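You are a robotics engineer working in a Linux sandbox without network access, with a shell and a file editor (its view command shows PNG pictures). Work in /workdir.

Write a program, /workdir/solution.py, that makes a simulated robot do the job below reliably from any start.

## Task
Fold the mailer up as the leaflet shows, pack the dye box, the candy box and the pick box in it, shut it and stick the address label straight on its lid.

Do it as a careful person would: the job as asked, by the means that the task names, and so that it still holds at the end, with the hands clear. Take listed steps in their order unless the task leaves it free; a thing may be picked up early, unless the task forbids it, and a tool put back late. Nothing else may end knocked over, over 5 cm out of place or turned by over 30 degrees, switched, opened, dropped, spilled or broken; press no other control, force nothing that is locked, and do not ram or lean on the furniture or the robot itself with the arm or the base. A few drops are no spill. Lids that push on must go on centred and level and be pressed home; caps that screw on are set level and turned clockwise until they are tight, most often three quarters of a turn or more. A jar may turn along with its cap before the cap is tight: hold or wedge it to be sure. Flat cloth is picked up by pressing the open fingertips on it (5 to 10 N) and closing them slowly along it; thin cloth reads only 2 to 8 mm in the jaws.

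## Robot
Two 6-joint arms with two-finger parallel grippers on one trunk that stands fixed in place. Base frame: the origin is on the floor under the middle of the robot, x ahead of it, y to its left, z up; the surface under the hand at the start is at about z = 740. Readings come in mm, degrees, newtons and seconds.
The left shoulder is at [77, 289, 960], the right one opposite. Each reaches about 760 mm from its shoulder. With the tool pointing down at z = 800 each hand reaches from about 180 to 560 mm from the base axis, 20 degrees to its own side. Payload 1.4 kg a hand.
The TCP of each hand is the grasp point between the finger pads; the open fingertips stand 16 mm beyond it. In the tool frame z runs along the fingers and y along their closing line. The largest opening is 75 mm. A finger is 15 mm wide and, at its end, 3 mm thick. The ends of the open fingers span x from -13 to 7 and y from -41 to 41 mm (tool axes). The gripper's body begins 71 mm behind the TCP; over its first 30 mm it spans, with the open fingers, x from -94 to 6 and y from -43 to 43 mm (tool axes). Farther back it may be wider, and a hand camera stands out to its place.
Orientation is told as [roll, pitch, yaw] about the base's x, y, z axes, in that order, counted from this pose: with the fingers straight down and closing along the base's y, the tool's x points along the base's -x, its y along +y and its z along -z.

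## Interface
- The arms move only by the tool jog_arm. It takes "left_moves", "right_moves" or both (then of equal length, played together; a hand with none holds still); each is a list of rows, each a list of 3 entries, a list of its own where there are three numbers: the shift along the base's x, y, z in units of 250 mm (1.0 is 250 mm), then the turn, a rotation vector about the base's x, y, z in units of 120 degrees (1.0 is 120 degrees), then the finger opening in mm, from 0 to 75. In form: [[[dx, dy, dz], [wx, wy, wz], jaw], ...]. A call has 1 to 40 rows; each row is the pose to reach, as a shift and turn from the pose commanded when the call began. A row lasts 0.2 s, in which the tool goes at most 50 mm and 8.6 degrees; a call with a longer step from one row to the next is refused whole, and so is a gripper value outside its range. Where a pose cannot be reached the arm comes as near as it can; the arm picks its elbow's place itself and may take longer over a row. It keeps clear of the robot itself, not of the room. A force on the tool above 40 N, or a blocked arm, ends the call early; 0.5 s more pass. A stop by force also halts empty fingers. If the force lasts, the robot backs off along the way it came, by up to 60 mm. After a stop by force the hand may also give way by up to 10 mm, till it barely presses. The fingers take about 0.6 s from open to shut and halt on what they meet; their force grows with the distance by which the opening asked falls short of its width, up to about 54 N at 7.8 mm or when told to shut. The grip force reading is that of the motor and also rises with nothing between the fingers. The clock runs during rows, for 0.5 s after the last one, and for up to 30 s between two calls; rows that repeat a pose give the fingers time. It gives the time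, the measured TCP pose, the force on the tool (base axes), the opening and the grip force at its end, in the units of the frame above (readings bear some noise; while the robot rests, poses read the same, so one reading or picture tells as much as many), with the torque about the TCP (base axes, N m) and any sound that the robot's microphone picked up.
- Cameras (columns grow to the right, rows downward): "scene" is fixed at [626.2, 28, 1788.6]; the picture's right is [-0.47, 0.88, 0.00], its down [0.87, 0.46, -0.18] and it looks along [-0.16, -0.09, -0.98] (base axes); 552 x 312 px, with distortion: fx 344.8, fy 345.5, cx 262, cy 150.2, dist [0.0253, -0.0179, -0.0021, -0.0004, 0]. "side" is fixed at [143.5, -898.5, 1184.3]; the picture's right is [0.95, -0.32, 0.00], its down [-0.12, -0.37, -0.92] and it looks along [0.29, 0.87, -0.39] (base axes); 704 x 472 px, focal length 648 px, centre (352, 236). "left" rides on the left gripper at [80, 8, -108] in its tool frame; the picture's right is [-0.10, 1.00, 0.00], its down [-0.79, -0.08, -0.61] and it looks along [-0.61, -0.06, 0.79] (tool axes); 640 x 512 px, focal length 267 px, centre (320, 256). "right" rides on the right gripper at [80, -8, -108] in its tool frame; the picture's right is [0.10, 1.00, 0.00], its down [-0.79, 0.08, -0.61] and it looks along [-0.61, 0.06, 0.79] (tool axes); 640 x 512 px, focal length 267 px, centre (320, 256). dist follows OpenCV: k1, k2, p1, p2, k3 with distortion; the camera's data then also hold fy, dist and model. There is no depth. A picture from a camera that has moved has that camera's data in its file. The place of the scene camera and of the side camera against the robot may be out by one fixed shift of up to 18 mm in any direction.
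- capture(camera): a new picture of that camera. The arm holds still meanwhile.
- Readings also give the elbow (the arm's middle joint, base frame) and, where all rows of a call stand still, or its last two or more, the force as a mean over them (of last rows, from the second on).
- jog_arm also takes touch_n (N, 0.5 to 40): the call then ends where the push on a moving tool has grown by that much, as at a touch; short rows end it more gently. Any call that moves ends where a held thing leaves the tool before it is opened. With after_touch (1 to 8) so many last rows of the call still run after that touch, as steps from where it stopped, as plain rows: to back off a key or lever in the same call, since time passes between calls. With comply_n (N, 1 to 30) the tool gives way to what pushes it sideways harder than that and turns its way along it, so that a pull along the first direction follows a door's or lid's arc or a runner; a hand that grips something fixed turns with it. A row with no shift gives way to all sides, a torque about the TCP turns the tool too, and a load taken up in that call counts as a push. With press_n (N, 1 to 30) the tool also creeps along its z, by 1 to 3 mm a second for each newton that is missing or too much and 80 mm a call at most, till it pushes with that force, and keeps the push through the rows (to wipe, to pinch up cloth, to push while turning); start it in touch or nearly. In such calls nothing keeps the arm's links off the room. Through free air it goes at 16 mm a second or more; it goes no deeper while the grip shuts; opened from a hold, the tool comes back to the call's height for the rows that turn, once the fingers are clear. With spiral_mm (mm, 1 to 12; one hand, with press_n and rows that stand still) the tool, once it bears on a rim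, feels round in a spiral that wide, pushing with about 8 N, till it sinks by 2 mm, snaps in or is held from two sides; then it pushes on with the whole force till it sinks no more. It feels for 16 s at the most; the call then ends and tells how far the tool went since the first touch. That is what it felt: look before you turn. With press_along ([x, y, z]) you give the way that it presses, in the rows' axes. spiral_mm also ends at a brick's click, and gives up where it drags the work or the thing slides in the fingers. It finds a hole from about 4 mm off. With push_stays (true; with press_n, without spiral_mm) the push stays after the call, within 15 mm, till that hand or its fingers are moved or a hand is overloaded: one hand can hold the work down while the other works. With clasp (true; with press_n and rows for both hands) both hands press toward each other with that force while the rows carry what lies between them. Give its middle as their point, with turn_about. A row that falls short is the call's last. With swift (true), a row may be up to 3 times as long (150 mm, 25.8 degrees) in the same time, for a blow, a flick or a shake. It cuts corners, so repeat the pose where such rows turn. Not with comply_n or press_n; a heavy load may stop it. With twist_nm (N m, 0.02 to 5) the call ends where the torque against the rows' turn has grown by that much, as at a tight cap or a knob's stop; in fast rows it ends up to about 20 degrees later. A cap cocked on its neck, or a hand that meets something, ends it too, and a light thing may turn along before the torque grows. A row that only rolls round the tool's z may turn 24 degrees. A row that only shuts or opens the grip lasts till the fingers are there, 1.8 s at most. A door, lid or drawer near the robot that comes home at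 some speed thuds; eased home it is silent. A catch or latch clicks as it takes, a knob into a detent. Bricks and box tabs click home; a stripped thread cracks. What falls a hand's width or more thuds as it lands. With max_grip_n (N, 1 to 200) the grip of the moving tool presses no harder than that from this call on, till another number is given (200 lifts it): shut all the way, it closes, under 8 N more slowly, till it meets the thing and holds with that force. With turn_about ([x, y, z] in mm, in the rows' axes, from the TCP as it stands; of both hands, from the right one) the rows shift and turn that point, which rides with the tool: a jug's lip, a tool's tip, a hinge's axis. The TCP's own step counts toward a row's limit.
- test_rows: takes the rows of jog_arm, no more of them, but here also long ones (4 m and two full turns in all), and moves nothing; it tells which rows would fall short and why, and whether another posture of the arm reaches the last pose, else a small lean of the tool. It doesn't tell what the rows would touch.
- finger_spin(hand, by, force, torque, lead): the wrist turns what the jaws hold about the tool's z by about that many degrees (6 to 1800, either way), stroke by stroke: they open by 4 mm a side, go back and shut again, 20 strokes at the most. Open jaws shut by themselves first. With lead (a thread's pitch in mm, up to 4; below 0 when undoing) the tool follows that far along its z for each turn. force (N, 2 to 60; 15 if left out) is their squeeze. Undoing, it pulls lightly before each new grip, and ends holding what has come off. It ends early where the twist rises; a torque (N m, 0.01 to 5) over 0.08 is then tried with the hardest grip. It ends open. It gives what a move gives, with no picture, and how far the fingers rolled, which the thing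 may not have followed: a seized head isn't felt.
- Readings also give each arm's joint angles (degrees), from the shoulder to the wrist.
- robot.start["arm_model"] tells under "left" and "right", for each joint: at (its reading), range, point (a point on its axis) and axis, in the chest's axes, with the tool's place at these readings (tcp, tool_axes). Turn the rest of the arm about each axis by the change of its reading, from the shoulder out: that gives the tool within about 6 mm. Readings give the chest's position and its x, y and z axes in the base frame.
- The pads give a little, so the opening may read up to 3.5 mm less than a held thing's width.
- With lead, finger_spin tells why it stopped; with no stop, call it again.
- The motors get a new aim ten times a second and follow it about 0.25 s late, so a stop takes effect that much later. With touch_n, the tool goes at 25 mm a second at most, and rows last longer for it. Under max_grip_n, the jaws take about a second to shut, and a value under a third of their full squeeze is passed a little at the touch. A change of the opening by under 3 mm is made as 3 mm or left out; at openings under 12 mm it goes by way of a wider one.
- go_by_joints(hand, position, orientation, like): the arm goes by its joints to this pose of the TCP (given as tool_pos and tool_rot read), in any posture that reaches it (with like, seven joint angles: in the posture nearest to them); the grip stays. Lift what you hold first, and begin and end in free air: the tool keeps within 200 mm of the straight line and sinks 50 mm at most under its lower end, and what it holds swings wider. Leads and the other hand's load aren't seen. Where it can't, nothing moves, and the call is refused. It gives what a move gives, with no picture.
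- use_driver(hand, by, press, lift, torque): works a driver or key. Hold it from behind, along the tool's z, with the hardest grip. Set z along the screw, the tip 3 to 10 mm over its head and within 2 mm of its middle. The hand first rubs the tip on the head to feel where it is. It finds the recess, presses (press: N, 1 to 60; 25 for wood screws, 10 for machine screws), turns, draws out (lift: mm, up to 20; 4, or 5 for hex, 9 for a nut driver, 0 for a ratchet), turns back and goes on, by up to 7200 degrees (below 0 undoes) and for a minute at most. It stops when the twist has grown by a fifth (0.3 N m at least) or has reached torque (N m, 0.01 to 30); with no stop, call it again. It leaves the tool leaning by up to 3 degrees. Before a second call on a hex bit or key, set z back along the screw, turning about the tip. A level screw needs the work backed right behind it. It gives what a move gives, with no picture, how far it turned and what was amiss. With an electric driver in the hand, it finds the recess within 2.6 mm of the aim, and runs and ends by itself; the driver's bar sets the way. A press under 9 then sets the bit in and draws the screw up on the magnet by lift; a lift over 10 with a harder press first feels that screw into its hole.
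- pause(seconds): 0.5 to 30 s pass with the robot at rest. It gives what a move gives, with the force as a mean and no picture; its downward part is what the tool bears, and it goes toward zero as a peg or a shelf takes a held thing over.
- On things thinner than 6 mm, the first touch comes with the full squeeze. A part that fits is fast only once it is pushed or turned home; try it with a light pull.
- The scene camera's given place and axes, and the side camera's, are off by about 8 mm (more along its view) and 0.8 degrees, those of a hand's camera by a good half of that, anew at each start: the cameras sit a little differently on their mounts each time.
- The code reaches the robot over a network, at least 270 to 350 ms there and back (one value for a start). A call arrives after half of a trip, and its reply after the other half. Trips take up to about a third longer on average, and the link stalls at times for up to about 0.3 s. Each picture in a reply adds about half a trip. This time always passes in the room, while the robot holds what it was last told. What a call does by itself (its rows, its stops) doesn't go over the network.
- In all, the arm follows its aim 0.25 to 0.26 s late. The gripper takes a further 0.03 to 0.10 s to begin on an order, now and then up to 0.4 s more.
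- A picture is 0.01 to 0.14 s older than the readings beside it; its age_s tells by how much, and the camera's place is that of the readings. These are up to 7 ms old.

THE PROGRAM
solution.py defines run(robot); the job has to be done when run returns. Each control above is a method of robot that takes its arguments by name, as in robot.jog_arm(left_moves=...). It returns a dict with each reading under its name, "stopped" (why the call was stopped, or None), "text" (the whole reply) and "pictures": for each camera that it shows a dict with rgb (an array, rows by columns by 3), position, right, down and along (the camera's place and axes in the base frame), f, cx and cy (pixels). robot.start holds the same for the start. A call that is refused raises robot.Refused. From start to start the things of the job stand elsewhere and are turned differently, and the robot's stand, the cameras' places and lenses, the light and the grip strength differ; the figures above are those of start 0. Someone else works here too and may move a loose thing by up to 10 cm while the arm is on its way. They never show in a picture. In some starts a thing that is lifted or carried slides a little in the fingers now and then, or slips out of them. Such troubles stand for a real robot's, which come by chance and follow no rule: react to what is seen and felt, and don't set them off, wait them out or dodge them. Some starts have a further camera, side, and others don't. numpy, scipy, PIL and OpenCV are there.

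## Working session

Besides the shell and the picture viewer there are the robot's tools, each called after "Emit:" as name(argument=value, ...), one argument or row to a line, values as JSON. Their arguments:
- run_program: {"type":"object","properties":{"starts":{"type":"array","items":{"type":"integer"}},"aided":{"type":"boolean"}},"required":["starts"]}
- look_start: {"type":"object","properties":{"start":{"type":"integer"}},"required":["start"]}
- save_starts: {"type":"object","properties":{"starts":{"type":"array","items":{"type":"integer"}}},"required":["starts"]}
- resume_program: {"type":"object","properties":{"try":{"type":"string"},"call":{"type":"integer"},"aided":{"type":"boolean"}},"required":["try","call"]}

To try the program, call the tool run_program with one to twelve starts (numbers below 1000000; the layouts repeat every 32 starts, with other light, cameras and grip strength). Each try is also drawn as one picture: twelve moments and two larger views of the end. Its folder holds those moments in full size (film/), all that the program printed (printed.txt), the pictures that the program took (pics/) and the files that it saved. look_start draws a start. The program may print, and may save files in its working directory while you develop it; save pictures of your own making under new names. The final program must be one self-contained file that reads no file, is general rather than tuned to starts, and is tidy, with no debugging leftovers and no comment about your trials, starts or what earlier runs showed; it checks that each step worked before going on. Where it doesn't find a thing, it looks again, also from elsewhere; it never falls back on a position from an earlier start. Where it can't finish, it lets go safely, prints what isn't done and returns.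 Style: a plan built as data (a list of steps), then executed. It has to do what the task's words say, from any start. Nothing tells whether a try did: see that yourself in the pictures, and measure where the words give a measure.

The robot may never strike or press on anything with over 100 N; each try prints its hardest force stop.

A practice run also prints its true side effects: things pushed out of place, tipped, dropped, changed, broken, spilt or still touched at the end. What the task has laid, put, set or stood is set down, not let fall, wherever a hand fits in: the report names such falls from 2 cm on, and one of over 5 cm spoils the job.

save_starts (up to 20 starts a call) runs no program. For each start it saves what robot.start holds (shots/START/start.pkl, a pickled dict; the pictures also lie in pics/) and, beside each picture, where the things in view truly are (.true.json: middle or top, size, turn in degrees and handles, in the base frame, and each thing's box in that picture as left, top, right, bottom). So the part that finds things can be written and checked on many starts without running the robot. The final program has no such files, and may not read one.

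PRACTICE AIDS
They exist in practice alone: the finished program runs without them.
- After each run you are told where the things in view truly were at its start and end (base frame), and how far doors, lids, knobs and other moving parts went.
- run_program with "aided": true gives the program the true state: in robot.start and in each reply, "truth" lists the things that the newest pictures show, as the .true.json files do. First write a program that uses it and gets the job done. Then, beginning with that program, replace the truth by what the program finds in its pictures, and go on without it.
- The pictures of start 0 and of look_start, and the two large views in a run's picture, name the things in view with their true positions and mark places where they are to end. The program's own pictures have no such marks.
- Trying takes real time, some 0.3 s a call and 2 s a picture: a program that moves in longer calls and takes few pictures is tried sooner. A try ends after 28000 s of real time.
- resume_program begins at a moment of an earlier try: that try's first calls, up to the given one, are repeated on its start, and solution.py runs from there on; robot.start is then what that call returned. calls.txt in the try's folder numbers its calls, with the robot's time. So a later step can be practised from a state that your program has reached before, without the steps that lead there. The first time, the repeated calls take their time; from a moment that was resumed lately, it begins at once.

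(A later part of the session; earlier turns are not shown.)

```bash
cd /workdir; cat src/c_mailer.py src/d_view.py
```

```text
# ---------------------------------------------------------------- the mailer

HALF = 1.4      # half the card's thickness; the hinges lie this high


def mirrored(outline):
    return [(-u, v) for u, v in outline[::-1]]


def both_halves(outline):
    return outline + mirrored(outline)


class Panel:
    """A piece of the blank, as it lies flat: its hinge, its outline and points along that outline."""

    def __init__(self, parent, hinge, axis, outline):
        self.parent, self.hinge, self.axis = parent, vec(*hinge, HALF), vec(*axis, 0)
        self.outline = vec(*[(u, v, HALF) for u, v in outline])
        points, tangents = [], []
        for start, end in zip(self.outline, np.roll(self.outline, -1, axis=0)):
            length = np.linalg.norm(end - start)
            count = max(1, int(length / 5))
            points += [start + (end - start) * (i + 0.5) / count for i in range(count)]
            tangents += [(end - start) / length] * count
        self.points, self.tangents = np.array(points), np.array(tangents)

    def contains(self, points):
        (u0, v0, _), (u1, v1, _) = self.outline.T, np.roll(self.outline, -1, axis=0).T
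        u, v = points[:, :1], points[:, 1:2]
        return (((v0 > v) != (v1 > v)) & (u < u0 + (u1 - u0) * (v - v0) / (v1 - v0 + 1e-9))).sum(axis=1) % 2 == 1


def cut_blank():
    ear = [(100, 61.5), (149.5, 61.5), (153.5, 65.5), (153.5, 110.5), (129, 124), (100, 126.5)]
    wing = [(92.5, 131.5), (104.6, 133.6), (114.7, 138.6), (124.8, 146.1), (134.9, 156.2), (152.8, 180.8),
            (152.8, 214.5), (92.5, 236.3)]
    panels = {
        "base": Panel(None, (0, 0), (1, 0), both_halves([(103.3, -59), (103.3, 59)])),
        "front wall": Panel("base", (0, -59), (-1, 0),
                            both_halves([(3, -118.6), (7.3, -121.2), (10.3, -128.5), (100, -128.5), (100, -59)])),
        "back wall": Panel("base", (0, 59), (1, 0), both_halves([(100, 59), (100, 129.2)])),
        "lid": Panel("back wall", (0, 129.2), (1, 0), both_halves([(92.5, 129.2), (92.5, 243.6)])),
        "tuck flap": Panel("lid", (0, 243.6), (1, 0),
                           both_halves([(88.7, 243.6), (88.7, 287), (86, 296), (79, 303.5), (70, 306.6)])),
    }
    for side, sign in (("right", 1), ("left", -1)):
        for name, parent, hinge, outline in (
                ("outer wall", "base", 103.3, [(103.3, -59.2), (173.3, -59.2), (173.3, 59.2), (103.3, 59.2)]),
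                ("wall top", side + " outer wall", 173.3, [(173.3, -56), (180.1, -55.7), (180.1, 55.7), (173.3, 56)]),
                ("inner wall", side + " wall top", 180.1, [(180.1, -55.7), (247.3, -53), (247.3, 53), (180.1, 55.7)]),
                ("back ear", "back wall", 100, ear),
                ("front ear", "front wall", 100, [(u, -v) for u, v in ear[::-1]]),
                ("lid wing", "lid", 92.5, wing)):
            outline = outline if sign > 0 else mirrored(outline)
            panels[f"{side} {name}"] = Panel(parent, (sign * hinge, 0), (0, -sign), outline)
    return panels


PANELS = cut_blank()


class Mailer(Frame):
    """The mailer: the place of its base's middle and the angle of each crease (0 flat, 90 folded)."""

    def __init__(self, x=0.0, y=0.0, yaw=-90.0):
        super().__init__(x, y, yaw)
        self.angles = dict.fromkeys(PANELS, 0.0)

    def changed(self, place=None, **angles):
        other = Mailer(*(place if place is not None else (self.x, self.y, self.yaw)))
        other.angles = {**self.angles, **angles}
        return other

    def poses(self):
        """Turn and shift of each panel, from the flat blank to the base frame."""
        poses = {"base": (self.axes, self.origin)}
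        for name, panel in PANELS.items():
            if panel.parent:
                turn, shift = poses[panel.parent]
                folded = turn @ rotation(panel.axis * self.angles[name])
                poses[name] = folded, shift + (turn - folded) @ panel.hinge
        return poses

    def polygons(self):
        return [PANELS[name].outline @ turn.T + shift for name, (turn, shift) in self.poses().items()]

    def first_hit(self, eye, points):
        """Where the rays from the eye first meet card: 1 is at the points, infinite is nowhere."""
        first = np.full(len(points), np.inf)
        for name, (turn, shift) in self.poses().items():
            start, rays = (eye - shift) @ turn, (points - eye) @ turn
            share = (HALF - start[2]) / (rays[:, 2] + 1e-9)
            hit = (share > 0) & (share < first) & PANELS[name].contains(start + share[:, None] * rays)
            first[hit] = share[hit]
        return first

    def rim(self, eye, names):
        """Points on the panels' outlines, on the face that the eye sees, and the way out across the line of sight.

        Returns each point's panel, its place on the flat blank, its place in the room and that way.
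        """
        poses, parts = self.poses(), []
        for name in names:
            panel, (turn, shift) = PANELS[name], poses[name]
            face = np.sign((eye - shift) @ turn[:, 2] - HALF)
            flat = panel.points + (0, 0, HALF * face)
            placed = flat @ turn.T + shift
            out = np.cross(panel.tangents @ turn.T, eye - placed) * face
            parts.append((np.full(len(flat), name), flat, placed, out / np.linalg.norm(out, axis=1, keepdims=True)))
        return [np.concatenate(column) for column in zip(*parts)]


def with_children(names):
    """The panels that move with these creases."""
    found = []
    for name, panel in PANELS.items():
        if name in names or panel.parent in found:
            found.append(name)
    return found


# ---------------------------------------------------------------- pictures

def sample(image, pixels, fill=0.0):
    grid = np.asarray(pixels, np.float32).reshape(len(pixels), -1, 2)
    if not grid.size:
        return np.zeros(pixels.shape[:-1])
    return cv2.remap(image, grid, None, cv2.INTER_LINEAR, borderValue=fill).reshape(pixels.shape[:-1])


class View:
    """A picture, the pose of its camera and what its pixels look like."""

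    def __init__(self, picture):
        self.position = vec(*picture["position"])
        self.axes = vec(picture["right"], picture["down"], picture["along"]).T
        self.focal, self.centre = vec(picture["f"], picture.get("fy", picture["f"])), vec(picture["cx"], picture["cy"])
        self.rgb = picture["rgb"]
        if "dist" in picture:
            lens = vec((self.focal[0], 0, self.centre[0]), (0, self.focal[1], self.centre[1]), (0, 0, 1))
            self.rgb = cv2.undistort(self.rgb, lens, vec(*picture["dist"]))
        red, green, blue = cv2.split(cv2.GaussianBlur(self.rgb.astype(np.float32), (0, 0), 0.7) + 3)
        self.light, self.red, self.blue = green, np.log(red / green), np.log(blue / green)
        self.redness, self.shade = red - 1.7 * green, np.log(green + 8)
        self.card = ((self.red > 0.53) & (self.blue > -0.6) & (red > 28)).astype(np.float32)
        self.open = np.ones_like(self.card)

    def moved(self, change):
        """The same picture with its camera shifted (first three values) and turned (last three)."""
        other = copy.copy(self)
        other.position, other.axes = self.position + change[:3], rotation(change[3:]) @ self.axes
        return other

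    def project(self, points):
        local = (points - self.position) @ self.axes
        return local[..., :2] / np.maximum(local[..., 2:], 1) * self.focal + self.centre

    def outline(self, polygon):
        """A polygon in the picture, cut off close before the lens."""
        depth = (polygon - self.position) @ self.axes[:, 2] - 20
        if depth.min() > 0:
            return self.project(polygon)
        kept = []
        for a, b, da, db in zip(polygon, np.roll(polygon, -1, axis=0), depth, np.roll(depth, -1)):
            if da > 0:
                kept.append(a)
            if da * db < 0:
                kept.append(a + (b - a) * da / (da - db))
        return self.project(np.reshape(kept, (-1, 3)))

    def mask(self, polygons):
        mask = np.zeros(self.card.shape, np.uint8)
        for polygon in polygons:
            pixels = self.outline(polygon)
            if len(pixels):
                cv2.fillPoly(mask, [(pixels * 8).astype(np.int32)], 1, shift=3)
        return mask

    def cover(self, polygons, worth):
        """The sum of the worth of the pixels that the polygons cover."""
        mask = self.mask(polygons)
        return cv2.mean(worth, mask)[0] * cv2.countNonZero(mask)

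    def hide(self, solids, margin):
        """Leaves out the pixels that these convex solids hide."""
        mask = np.zeros(self.card.shape, np.uint8)
        for solid in solids:
            points = ((solid[:, None] + solid[None]) / 2).reshape(-1, 3)
            points = points[(points - self.position) @ self.axes[:, 2] > 20]
            if len(points) > 2:
                cv2.fillConvexPoly(mask, cv2.convexHull(self.project(points).astype(np.int32)), 1)
        self.open[cv2.dilate(mask, np.ones((2 * margin + 1,) * 2, np.uint8)) > 0] = 0

    def card_worth(self):
        return (2 * self.card - 1) * self.open

    def find_rim(self, mailer, names, reach):
        """Matches the outline of the panels against the background with the card's edge in the picture.

        Returns each match's panel, its place on the flat blank, the pixel found and the normal there.
        """
        panels, flat, placed, out = mailer.rim(self.position, names)
        free = np.isinf(mailer.first_hit(self.position, np.vstack([placed + out * 1.5, placed + out * 5])))
        keep = free.reshape(2, -1).all(axis=0) & ((placed - self.position) @ self.axes[:, 2] > 40)
        panels, flat, pixels = panels[keep], flat[keep], self.project(placed[keep])
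        normals = self.project(placed[keep] + out[keep]) - pixels
        normals /= np.linalg.norm(normals, axis=1, keepdims=True)
        steps = np.arange(-reach - 3, reach + 3.1, 0.5)
        line = pixels[:, None] + normals[:, None] * steps[:, None]
        redness, card, seen = sample(self.redness, line), sample(self.card, line), sample(self.open, line)
        fall = redness[:, :-2] - redness[:, 2:]
        before, here, after = fall[:, 4:-6], fall[:, 5:-5], fall[:, 6:-4]
        edge = (here >= before) & (here > after) & (here > 6) & (card[:, :-12] > 0.9) & (card[:, 12:] < 0.1)
        edge &= (seen[:, :-12] > 0.9) & (seen[:, 12:] > 0.9)
        offsets = steps[6:-6] + (before - after) / np.minimum(before + after - 2 * here, -1e-6) / 4
        nearest = np.where(edge, np.abs(offsets), np.inf).argmin(axis=1)
        rows = np.flatnonzero(edge.any(axis=1))
        found = pixels[rows] + normals[rows] * offsets[rows, nearest[rows], None]
        self.sought = int(sample(self.open, pixels).sum())
        return panels[rows], flat[rows], found, normals[rows]


def fit(views, mailer, spread, place_spread=None, creases=(), names=tuple(PANELS), reaches=(8, 4, 2.5)):
    """Fits the cameras, the mailer's place and some of its creases to the card's edges in the pictures.

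    spread and place_spread tell how far the cameras and the place may be off. Returns the views,
    the mailer, the information matrix and how many edge points fit.
    """
    sigma = np.concatenate([np.tile(spread, len(views)), place_spread or (1e-3,) * 3, [4.0] * len(creases)])
    change, first = np.zeros(len(sigma)), 6 * len(views)

    def state(change):
        angles = {name: mailer.angles[name] + step for name, step in zip(creases, change[first + 3:])}
        model = mailer.changed(vec(mailer.x, mailer.y, mailer.yaw) + change[first:first + 3], **angles)
        return [view.moved(change[6 * i:6 * i + 6]) for i, view in enumerate(views)], model

    def misfit(change):
        moved, model = state(change)
        poses, errors = model.poses(), []
        for view, (groups, flat, found, normals) in zip(moved, matches):
            placed = np.zeros_like(flat)
            for name, rows in groups.items():
                placed[rows] = flat[rows] @ poses[name][0].T + poses[name][1]
            errors.append(((view.project(placed) - found) * normals).sum(axis=1))
        return np.concatenate(errors)

    for reach in reaches:
        moved, model = state(change)
        matches = [view.find_rim(model, names, reach) for view in moved]
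        matches = [({name: panels == name for name in set(panels)}, *rest) for panels, *rest in matches]
        errors, scale = misfit(change), max(0.7, reach / 4)
        slopes = np.array([(misfit(change + step) - errors) / 0.01 for step in np.eye(len(change)) * 0.01]).T
        for _ in range(4):
            weights = 0.25 / (scale ** 2 + errors ** 2)
            information = slopes.T @ (slopes * weights[:, None])
            change -= np.linalg.solve(information + np.diag(sigma ** -2), slopes.T @ (weights * errors) + change / sigma ** 2)
            errors = misfit(change)
    return *state(change), information, (int((np.abs(errors) < 1.5).sum()), sum(view.sought for view in moved))


def edge_support(view, mailer, names):
    """How well the picture bears out the outlines of these panels, also where card lies behind them."""
    _, _, placed, out = mailer.rim(view.position, names)
    seen = (mailer.first_hit(view.position, placed + out * 1.5) > 0.98) & ((placed - view.position) @ view.axes[:, 2] > 40)
    pixels = view.project(placed[seen])
    normals = view.project(placed[seen] + out[seen]) - pixels
    size = np.linalg.norm(normals, axis=1, keepdims=True)
    normals /= size
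    across = sample(view.shade, pixels[:, None] + normals[:, None] * vec(-3, -1, 1, 3)[:, None])
    along = sample(view.shade, pixels[:, None] + normals[:, None, ::-1] * vec((2, -2), (-2, 2)))
    step = np.abs(across[:, 2] - across[:, 1]) + np.abs(across[:, 3] - across[:, 0]) / 3 - np.abs(along[:, 0] - along[:, 1]) / 3
    step = np.maximum(step, 0) ** 2
    return float(((step / (step + 0.05) - 0.35) * sample(view.open, pixels) * size[:, 0] * 5).sum())


def scan_crease(views, mailer, name, low, high):
    """The angle of one crease that the pictures bear out best, with a slight lean to the one expected."""
    names, worths = with_children([name]), [view.card_worth() for view in views]

    def score(angle):
        model = mailer.changed(**{name: angle})
        polygons = model.polygons()
        support = sum(edge_support(view, model, names) + view.cover(polygons, worth) / 25 for view, worth in zip(views, worths))
        return support - 0.1 * abs(angle - mailer.angles[name])

    best = max(np.arange(low, high + 1, 2.5), key=score)
    return max(best + np.arange(-1.5, 1.6, 0.75), key=score)


def locate(views, mailer, spans, far=False):
    """Finds the mailer's place, and the creases in spans, near where they are expected.

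    Returns the mailer as seen and the share of its expected outline that the pictures show.
    """
    worths = [view.card_worth() for view in views]

    def cover(place):
        polygons = mailer.changed(place).polygons()
        return sum(view.cover(polygons, worth) for view, worth in zip(views, worths))

    place = vec(mailer.x, mailer.y, mailer.yaw)
    if far:
        place = max(place + corners(range(-120, 121, 30), range(-120, 121, 30), range(-45, 46, 15)), key=cover)
    model = mailer.changed(climb(cover, place, (8, 8, 4))[0])
    spread, still = (1, 1, 1, 0.15, 0.15, 0.15), [name for name in PANELS if name not in with_children(spans)]
    moved, model, _, _ = fit(views, model, spread, (10, 10, 4), names=still)
    for name, span in spans.items():
        model.angles[name] = scan_crease(moved, model, name, *span)
    _, model, _, (found, sought) = fit(views, model, spread, (5, 5, 2), tuple(spans), reaches=(4, 2.5))
    return model, found / max(sought, 40)


class Chart:
    """A grid of cells on the table, in base axes, to lay pictures down on."""

    def __init__(self, x=(60, 1000), y=(-750, 650), cell=4.0):
        self.corner, self.cell = vec(x[0], y[0]), cell
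        self.x, self.y = np.meshgrid(np.arange(*x, cell), np.arange(*y, cell))

    def lay(self, view, image, height=0):
        return sample(image, view.project(np.dstack([self.x, self.y, np.full_like(self.x, TABLE + height)])))

    def index(self, points):
        return (np.asarray(points)[..., :2] - self.corner) / self.cell

    def draw(self, polygons):
        mask = np.zeros(self.x.shape, np.uint8)
        for polygon in polygons:
            cv2.fillPoly(mask, [(self.index(polygon) * 8).astype(np.int32)], 1, shift=3)
        return mask

    def merge(self, views, evidence, height=0):
        """The mean of some evidence over the pictures, with steep views counting most."""
        total, weights = 0, 1e-3
        for view in views:
            slant = np.hypot(self.x - view.position[0], self.y - view.position[1]) / (view.position[2] - TABLE - height)
            weight = self.lay(view, view.open * np.where(view.rgb[..., 0] > 250, 0.1, 1).astype(np.float32), height)
            weight /= (1 + slant ** 2) ** 2
            total, weights = total + weight * self.lay(view, evidence(view).astype(np.float32), height), weights + weight
        return (total / weights).astype(np.float32)

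    def match(self, layers, yaws):
        """The best place for a pattern and its score. A layer is (evidence, weight, polygons, polygons to leave out)."""
        radius = self.cell * (2 + max(np.hypot(*polygon.T[:2]).max() for layer in layers for polygon in layer[2]) // self.cell)
        stencil, pad = Chart((-radius, radius + 1), (-radius, radius + 1), self.cell), int(radius / self.cell)
        best = (None, -np.inf)
        for yaw in yaws:
            turn, scores = rz(yaw).T, 0
            for evidence, weight, polygons, holes in layers:
                shape = stencil.draw([each @ turn for each in polygons]) > stencil.draw([each @ turn for each in holes])
                scores += cv2.matchTemplate(np.pad(evidence, pad), (shape / shape.sum() * weight).astype(np.float32), cv2.TM_CCORR)
            _, score, _, cell = cv2.minMaxLoc(scores)
            if score > best[1]:
                best = Frame(*(self.corner + vec(*cell) * self.cell), yaw), score
        return best


def find_blank(views):
    """The flat blank, wherever it lies, and how well it fits (1 at best)."""
    chart, polygons = Chart(cell=8.0), [panel.outline for panel in PANELS.values()]
    card = chart.merge(views, lambda view: view.card)
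    border = [polygon + (*(30 * polar(angle)), 0) for polygon in polygons for angle in range(0, 360, 90)]
    place, score = chart.match([(card, 1, polygons, []), (card, -0.6, border, polygons)], range(-180, 180, 5))
    return Mailer(place.x, place.y, place.yaw), score


def align(view, blank):
    """Fits a camera that may be several degrees off to the flat blank. Returns its change and that one's information."""
    worth, polygons = view.card_worth(), blank.polygons()
    rough = climb(lambda turn: view.moved(vec(0, 0, 0, *turn)).cover(polygons, worth), (0, 0, 0), (2, 2, 2), 2)[0]
    (fitted,), _, information, (count, _) = fit([view.moved(vec(0, 0, 0, *rough))], blank, (15, 15, 15, 5, 5, 5),
                                           reaches=(18, 10, 6, 4, 2.5, 2))
    return fitted, information[:6, :6], count
```

```bash
cd /workdir; cat src/d_view2.py src/e_rig.py src/f_survey.py dev.py off.py build.py
```

```text
# ---------------------------------------------------------------- the table, the boxes and the label

BOX_HEIGHT = 16
BOXES = {"pick box": (90, 45), "candy box": (80, 50), "dye box": (85, 52)}
LABEL, LABEL_HEIGHT = 95, 75


def wood_colour(views, blank):
    """Red, blue and light of the table round the blank, as one camera shows them."""
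    chart = Chart(cell=8.0)
    shape = chart.draw(blank.polygons())
    ring = cv2.dilate(shape, np.ones((11, 11))) > cv2.dilate(shape, np.ones((5, 5)))
    pixels = [np.dstack([chart.lay(view, image) for image in (view.red, view.blue, view.light)])
              [ring & (chart.lay(view, view.open) > 0.9)] for view in views]
    return np.median(np.vstack(pixels), axis=0)


def tints(view):
    """How much redder, bluer and lighter than the table each pixel is."""
    return view.red - view.wood[0], view.blue - view.wood[1], view.light / view.wood[2]


def bare(view):
    """Pixels that show the table or the card."""
    red, blue, light = tints(view)
    return ((np.abs(red - 0.06) < 0.19) & (np.abs(blue + 0.02) < 0.21) & (light > 0.25)) | (view.card > 0)


def box_colour(view, name):
    red, blue, light = tints(view)
    return {"pick box": (red > 0.15) & (blue < -0.2), "candy box": (red < -0.28) & (blue < 0.2),
            "dye box": (red > -0.2) & (red < 0.3) & (blue > 0.38) & (light > 0.3)}[name]


def find_box(views, name, chart, clear=None):
    """A box that lies on the table: its place (u along its long side), or None."""
    length, width = BOXES[name]
    table = chart.merge(views, bare, BOX_HEIGHT - 4)
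    other = chart.merge(views, lambda view: ~bare(view), BOX_HEIGHT - 4)
    colour = chart.merge(views, lambda view: box_colour(view, name), BOX_HEIGHT - 4)
    top = [rectangle(length + 2, width + 2)]
    layers = [(other, 1, top, []), (np.minimum(2 * colour, 1), 0.6, top, []), (table, 0.8, [rectangle(length + 26, width + 26)], top)]
    place, _ = chart.match(layers, range(0, 180, 6))
    place, score = chart.match(layers, place.yaw + np.arange(-4, 5, 2))
    return place, score


def find_label(views, chart):
    """The label on its feeder: its place (v points from its free end to the feeder), or None."""
    def white(view):
        _, blue, light = tints(view)
        return cv2.morphologyEx(((blue > 0.27) & (light > 0.65)).astype(np.uint8), cv2.MORPH_CLOSE, np.ones((7, 7)))

    paper = chart.merge(views, white, LABEL_HEIGHT)
    dark = chart.merge(views, lambda view: (tints(view)[2] < 0.55) & ~bare(view), LABEL_HEIGHT)
    sheet = [rectangle(LABEL, LABEL)]
    layers = [(paper, 1, sheet, []), (paper, -1, [rectangle(LABEL + 24, LABEL + 24)], sheet),
              (dark, 0.6, [rectangle(120, 118, shift=35)], sheet)]
    place, _ = chart.match(layers, range(-180, 180, 6))
    return chart.match(layers, place.yaw + np.arange(-4, 4.1, 0.5))


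class Table:
    """Where the table top is and what stands on it, apart from the mailer and the boxes."""

    def __init__(self, views, blank, boxes):
        self.chart = chart = Chart()
        loose = [place.to_base(rectangle(BOXES[name][0] + 30, BOXES[name][1] + 30)) for name, place in boxes.items()]
        free = (chart.merge(views, bare) > 0.4) | (cv2.dilate(chart.draw(blank.polygons()), np.ones((3, 3))) > 0)
        pieces, _ = ndimage.label(ndimage.binary_opening(free, np.ones((3, 3))))
        free = pieces == np.bincount(pieces.ravel())[1:].argmax() + 1
        self.front = float(np.median([row[cells].min() for row, cells in zip(chart.x, free) if cells.sum() > 50]))
        top = np.zeros(free.shape, np.uint8)
        cv2.fillConvexPoly(top, cv2.convexHull(cv2.findNonZero((free & (chart.x >= self.front)).astype(np.uint8))), 1)
        inner = ndimage.binary_erosion(top, iterations=3)
        self.taken = ndimage.binary_opening(inner & ~free & (chart.draw(loose) == 0), np.ones((5, 5)))
        self.to_things = (ndimage.distance_transform_edt(~self.taken) * chart.cell).astype(np.float32)
        self.to_edge = (ndimage.distance_transform_edt(top) * chart.cell).astype(np.float32)

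    def room(self, points):
        """How far these points are from the nearest thing that stands on the table."""
        return sample(self.to_things, self.chart.index(points), 500.0)

    def inset(self, points):
        """How far within the table's edge these points are."""
        return sample(self.to_edge, self.chart.index(points))


# ---------------------------------------------------------------- the robot and its cameras

REST = Spot((340, 0, 200))                  # in HOME
HOME = Frame(330, 0)
CAMERA = vec(0, -80, 124)                   # from the fingertips of an unturned hand
SIGHT = vec(0, 0.24, -0.97)                 # through the middle of what the gripper leaves open


def arm_solids(hand):
    """The hand and its arm as convex sets of points."""
    position, axes, joints = hand.true_pose()
    ball = np.vstack([np.eye(3), -np.eye(3), corners((-1, 1), (-1, 1), (-1, 1)) / math.sqrt(3)])
    links = [np.vstack([joints[i] + ball * radius, joints[i + 1] + ball * radius]) for i, radius in ((1, 65), (2, 55), (3, 50))]
    return [part @ axes.T + position for part in gripper_parts(hand.opening)], links


def find_fingertips(views):
    """The pixels of the two open fingertips: the dark wedges that stay the same in all of a hand's pictures."""
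    brightest = np.max([view.rgb[190:270, 200:440, 0] for view in views], axis=0).astype(np.float32)
    fine = cv2.resize(brightest, None, fx=4, fy=4, interpolation=cv2.INTER_CUBIC)
    dark = fine < (np.percentile(fine, 3) + np.median(fine[:40])) / 2
    tips = []
    for first in (0, 480):
        blobs, _ = ndimage.label(dark[:, first:first + 480])
        rows, columns = np.nonzero(blobs == np.bincount(blobs[-1], minlength=2)[1:].argmax() + 1)
        if len(rows) < 2000 or rows.min() == 0:
            return None
        tips.append((first + columns[rows < rows.min() + 6].mean(), rows.min()))
    return (vec(*tips) - 1.5) / 4 + (200, 190)


def looking_at(target, turn, distance):
    """The spot from which the hand's camera has the target in plain view."""
    return Spot(vec(*target) - turn @ (SIGHT * distance + CAMERA), turn)


class Rig:
    """The robot: its two hands, its latest readings and its cameras."""

    def __init__(self, robot, frame):
        self.robot, self.last = robot, robot.start
        self.left, self.right = self.hands = Hand(self, "left", frame), Hand(self, "right", frame)

    def call(self, control, **arguments):
        try:
            reply = getattr(self.robot, control)(**arguments)
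        except self.robot.Refused as refusal:
            raise Trouble(f"{control} was refused: {refusal}") from refusal
        self.last = reply if "left_tool_pos" in reply else self.last
        return reply

    def shoot(self, hand=None):
        """A picture from a hand's camera or the scene camera, with the robot itself left out."""
        name = hand.name if hand else "scene"
        view = View(self.call("capture", camera=name)["pictures"][name])
        if hand:
            view.side, view.angles, view.given = hand.side, hand.angles(), copy.copy(view)
            view.position, view.axes = hand.calibration.camera_pose(view)
        for each in self.hands:
            gripper, links = arm_solids(each)
            if each is hand:
                view.hide(gripper[:-1], 14)
            else:
                view.hide(gripper + links, 10)
        return view

    def calibrate(self, views, blank):
        """Finds how the arms truly stand, and the blank's place, from the hands' pictures of the flat blank."""
        shots = {1: [], -1: []}
        for view in views:
            fitted, information, count = align(view, blank)
            if count > 90:
                covariance = 1.6 * np.linalg.inv(information + 1e-4 * np.eye(6)) + np.diag([0.6] * 3 + [0.08] * 3) ** 2
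                shots[view.side].append((view, fitted, np.linalg.cholesky(np.linalg.inv(covariance)).T))
        if min(map(len, shots.values())) < 4:
            raise Trouble("the hands' cameras do not see enough of the blank")
        tips = {side: find_fingertips([view for view in views if view.side == side]) for side in shots}

        def misfit(values):
            errors, turn = [], rz(values[38])
            for side, own in zip(shots, values[:36].reshape(2, 18)):
                arm = Calibration(side, Calibration.USUAL + own * Calibration.SPREAD)
                errors.append(own)
                if tips[side] is not None:
                    errors.append((arm.fingertip_pixels(shots[side][0][0]) - tips[side]).ravel() / 0.6)
                for view, fitted, weight in shots[side]:
                    position, axes = arm.camera_pose(view)
                    position = blank.origin + turn.T @ (position - blank.origin - vec(*values[36:38], 0))
                    errors.append(weight @ np.r_[position - fitted.position, rotation_vector(turn.T @ axes @ fitted.axes.T)])
            return np.concatenate(errors)

        values = least_squares(misfit, np.zeros(39), max_nfev=4).x
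        values = least_squares(misfit, values, loss="soft_l1", f_scale=2, max_nfev=6).x
        for hand, own in zip(self.hands, values[:36].reshape(2, 18)):
            hand.calibration = Calibration(hand.side, Calibration.USUAL + own * Calibration.SPREAD)
            for view in views:
                if view.side == hand.side:
                    view.position, view.axes = hand.calibration.camera_pose(view)
        blank.put(Frame(blank.x + values[36], blank.y + values[37], blank.yaw + values[38]))
        return misfit(values)


# ---------------------------------------------------------------- the first look round

TOUR = ((-30, 10, 15, 310), (0, 0, 30, 290), (0, 0, 0, 240), (0, 30, 0, 290), (45, 15, 5, 350), (60, 0, 25, 300),
        (90, 0, 0, 240), (90, 45, 0, 290), (125, 22, 12, 320))      # yaw, lean out, lean back, distance


def rest(hand, jaw=None):
    """Takes the hand up and out to its own side."""
    frame, hand.frame = hand.frame, HOME
    here = hand.spot()
    hand.go(here.shifted(z=max(0, 180 - here.tip[2])), replace(REST, jaw=hand.jaw if jaw is None else jaw), speed=240)
    hand.frame = frame


def survey(rig, mailer):
    """Finds the blank, looks at it from all round and calibrates the arms on it. Returns the pictures."""
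    views = []
    for hand in rig.hands:
        rest(hand, 75)
        hand.frame = HOME
        for target, back in (((300, 240, 0), 28), ((330, -20, 0), 0)):
            hand.go(replace(looking_at(target, rx(back), 370), jaw=75), speed=240, rest=2)
            views.append(rig.shoot(hand))
    scene = rig.shoot()
    blank, score = find_blank(views + [scene])
    middle = blank.to_base((0, 50, 0))
    centre = Frame(np.clip(middle[0], 370, 470), np.clip(middle[1], -120, 60))
    for hand in rig.hands:
        hand.frame = centre
        for yaw, out, back, distance in TOUR:
            spot = replace(looking_at((50, 0, 0), rx(back) @ ry(out) @ rz(yaw), distance), jaw=75)
            if hand.leeway([spot]) > 1:
                hand.go(spot, speed=240, rest=2)
                views.append(rig.shoot(hand))
        rest(hand)
        hand.frame = mailer
    blank, score = find_blank(views)
    if score < 0.4:
        raise Trouble("the blank is not to be found")
    rig.residuals = rig.calibrate(views, blank)
    mailer.put(blank)
    return views
"""development wrapper: logging and truth (not part of the final program)"""
import sys,pickle,time,traceback
sys.path.insert(0,'/workdir')
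import numpy as np
import job
from job import *
np.set_printoptions(precision=1,suppress=True,linewidth=200)
T={};FRESH=set();PICS=[];MOVES=[];N=[0]
_call=Rig.call
def note(r):
    for t in r.get('truth',[]) or []: T[t['name']]=t;FRESH.add(t['name'])
def call(self,control,**a):
    r=_call(self,control,**a);note(r);N[0]+=1
    read={k:v for k,v in self.last.items() if k not in('pictures','truth','text')}
    if control=='capture': PICS.append(dict(cam=a['camera'],pic=dict(r['pictures'][a['camera']]),read=read,n=N[0],truth=r.get('truth')))
    else: MOVES.append(dict(n=N[0],control=control,kw={k:v for k,v in a.items() if not k.endswith('moves')},read=read,aim={h.name:h.aim for h in self.hands}))
    return r
Rig.call=call
def save(**k): pickle.dump(dict(pics=PICS,moves=MOVES,**k),open('log.pkl','wb'))
"""offline helpers (development only)"""
import sys,pickle,glob,time
sys.path.insert(0,'/workdir')
import numpy as np,cv2,job,truths
from job import *
from montage import montage
np.set_printoptions(precision=1,suppress=True,linewidth=200)
class Fake:
    class Refused(Exception): pass
    def __init__(s,read): s.start=read
    def capture(s,camera): return {**s.p['read'],'pictures':{camera:s.p['pic']}}
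def load(run): return pickle.load(open(glob.glob('/workdir/runs/%s/log.pkl'%run)[0],'rb'))
def rig_of(L=None,m=None):
    read=L['pics'][0]['read'] if L else pickle.load(open('/workdir/shots/28/start.pkl','rb'))
    rig=Rig(Fake(read),m or Mailer())
    if L and 'cal' in L:
        for h in rig.hands: h.calibration=Calibration(h.side,L['cal'][h.name])
    return rig
def view_of(rig,p):
    rig.robot.p=p;return rig.shoot(getattr(rig,p['cam'],None))
def true_blank(s):
    t=truths.truth(s%32)['mailer'];return Mailer(*t['centre'][:2],t['yaw'])
def drawn(view,polys,col=(0,255,255),im=None,s=1):
    if im is None:
        im=view.rgb[...,::-1].copy();im[view.open==0]//=2;im=cv2.resize(im,None,fx=s,fy=s,interpolation=cv2.INTER_CUBIC)
    for p in polys:
        o=view.outline(p)
        if len(o): cv2.polylines(im,[(((o+.5)*s-.5)*8).astype(np.int32)],True,col,1,cv2.LINE_AA,3)
    return im
def survey108(s):
    L=load('108_start%d'%s);L['cal'],b=pickle.load(open('/workdir/v/cal108.pkl','rb'))[s];b=Mailer(*b);rig=rig_of(L,b)
    return rig,b,[view_of(rig,p) for p in L['pics'] if p['cam']!='scene']
import glob
open('/workdir/job.py','w').write(''.join(open(f).read() for f in sorted(glob.glob('/workdir/src/*.py'))))
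```

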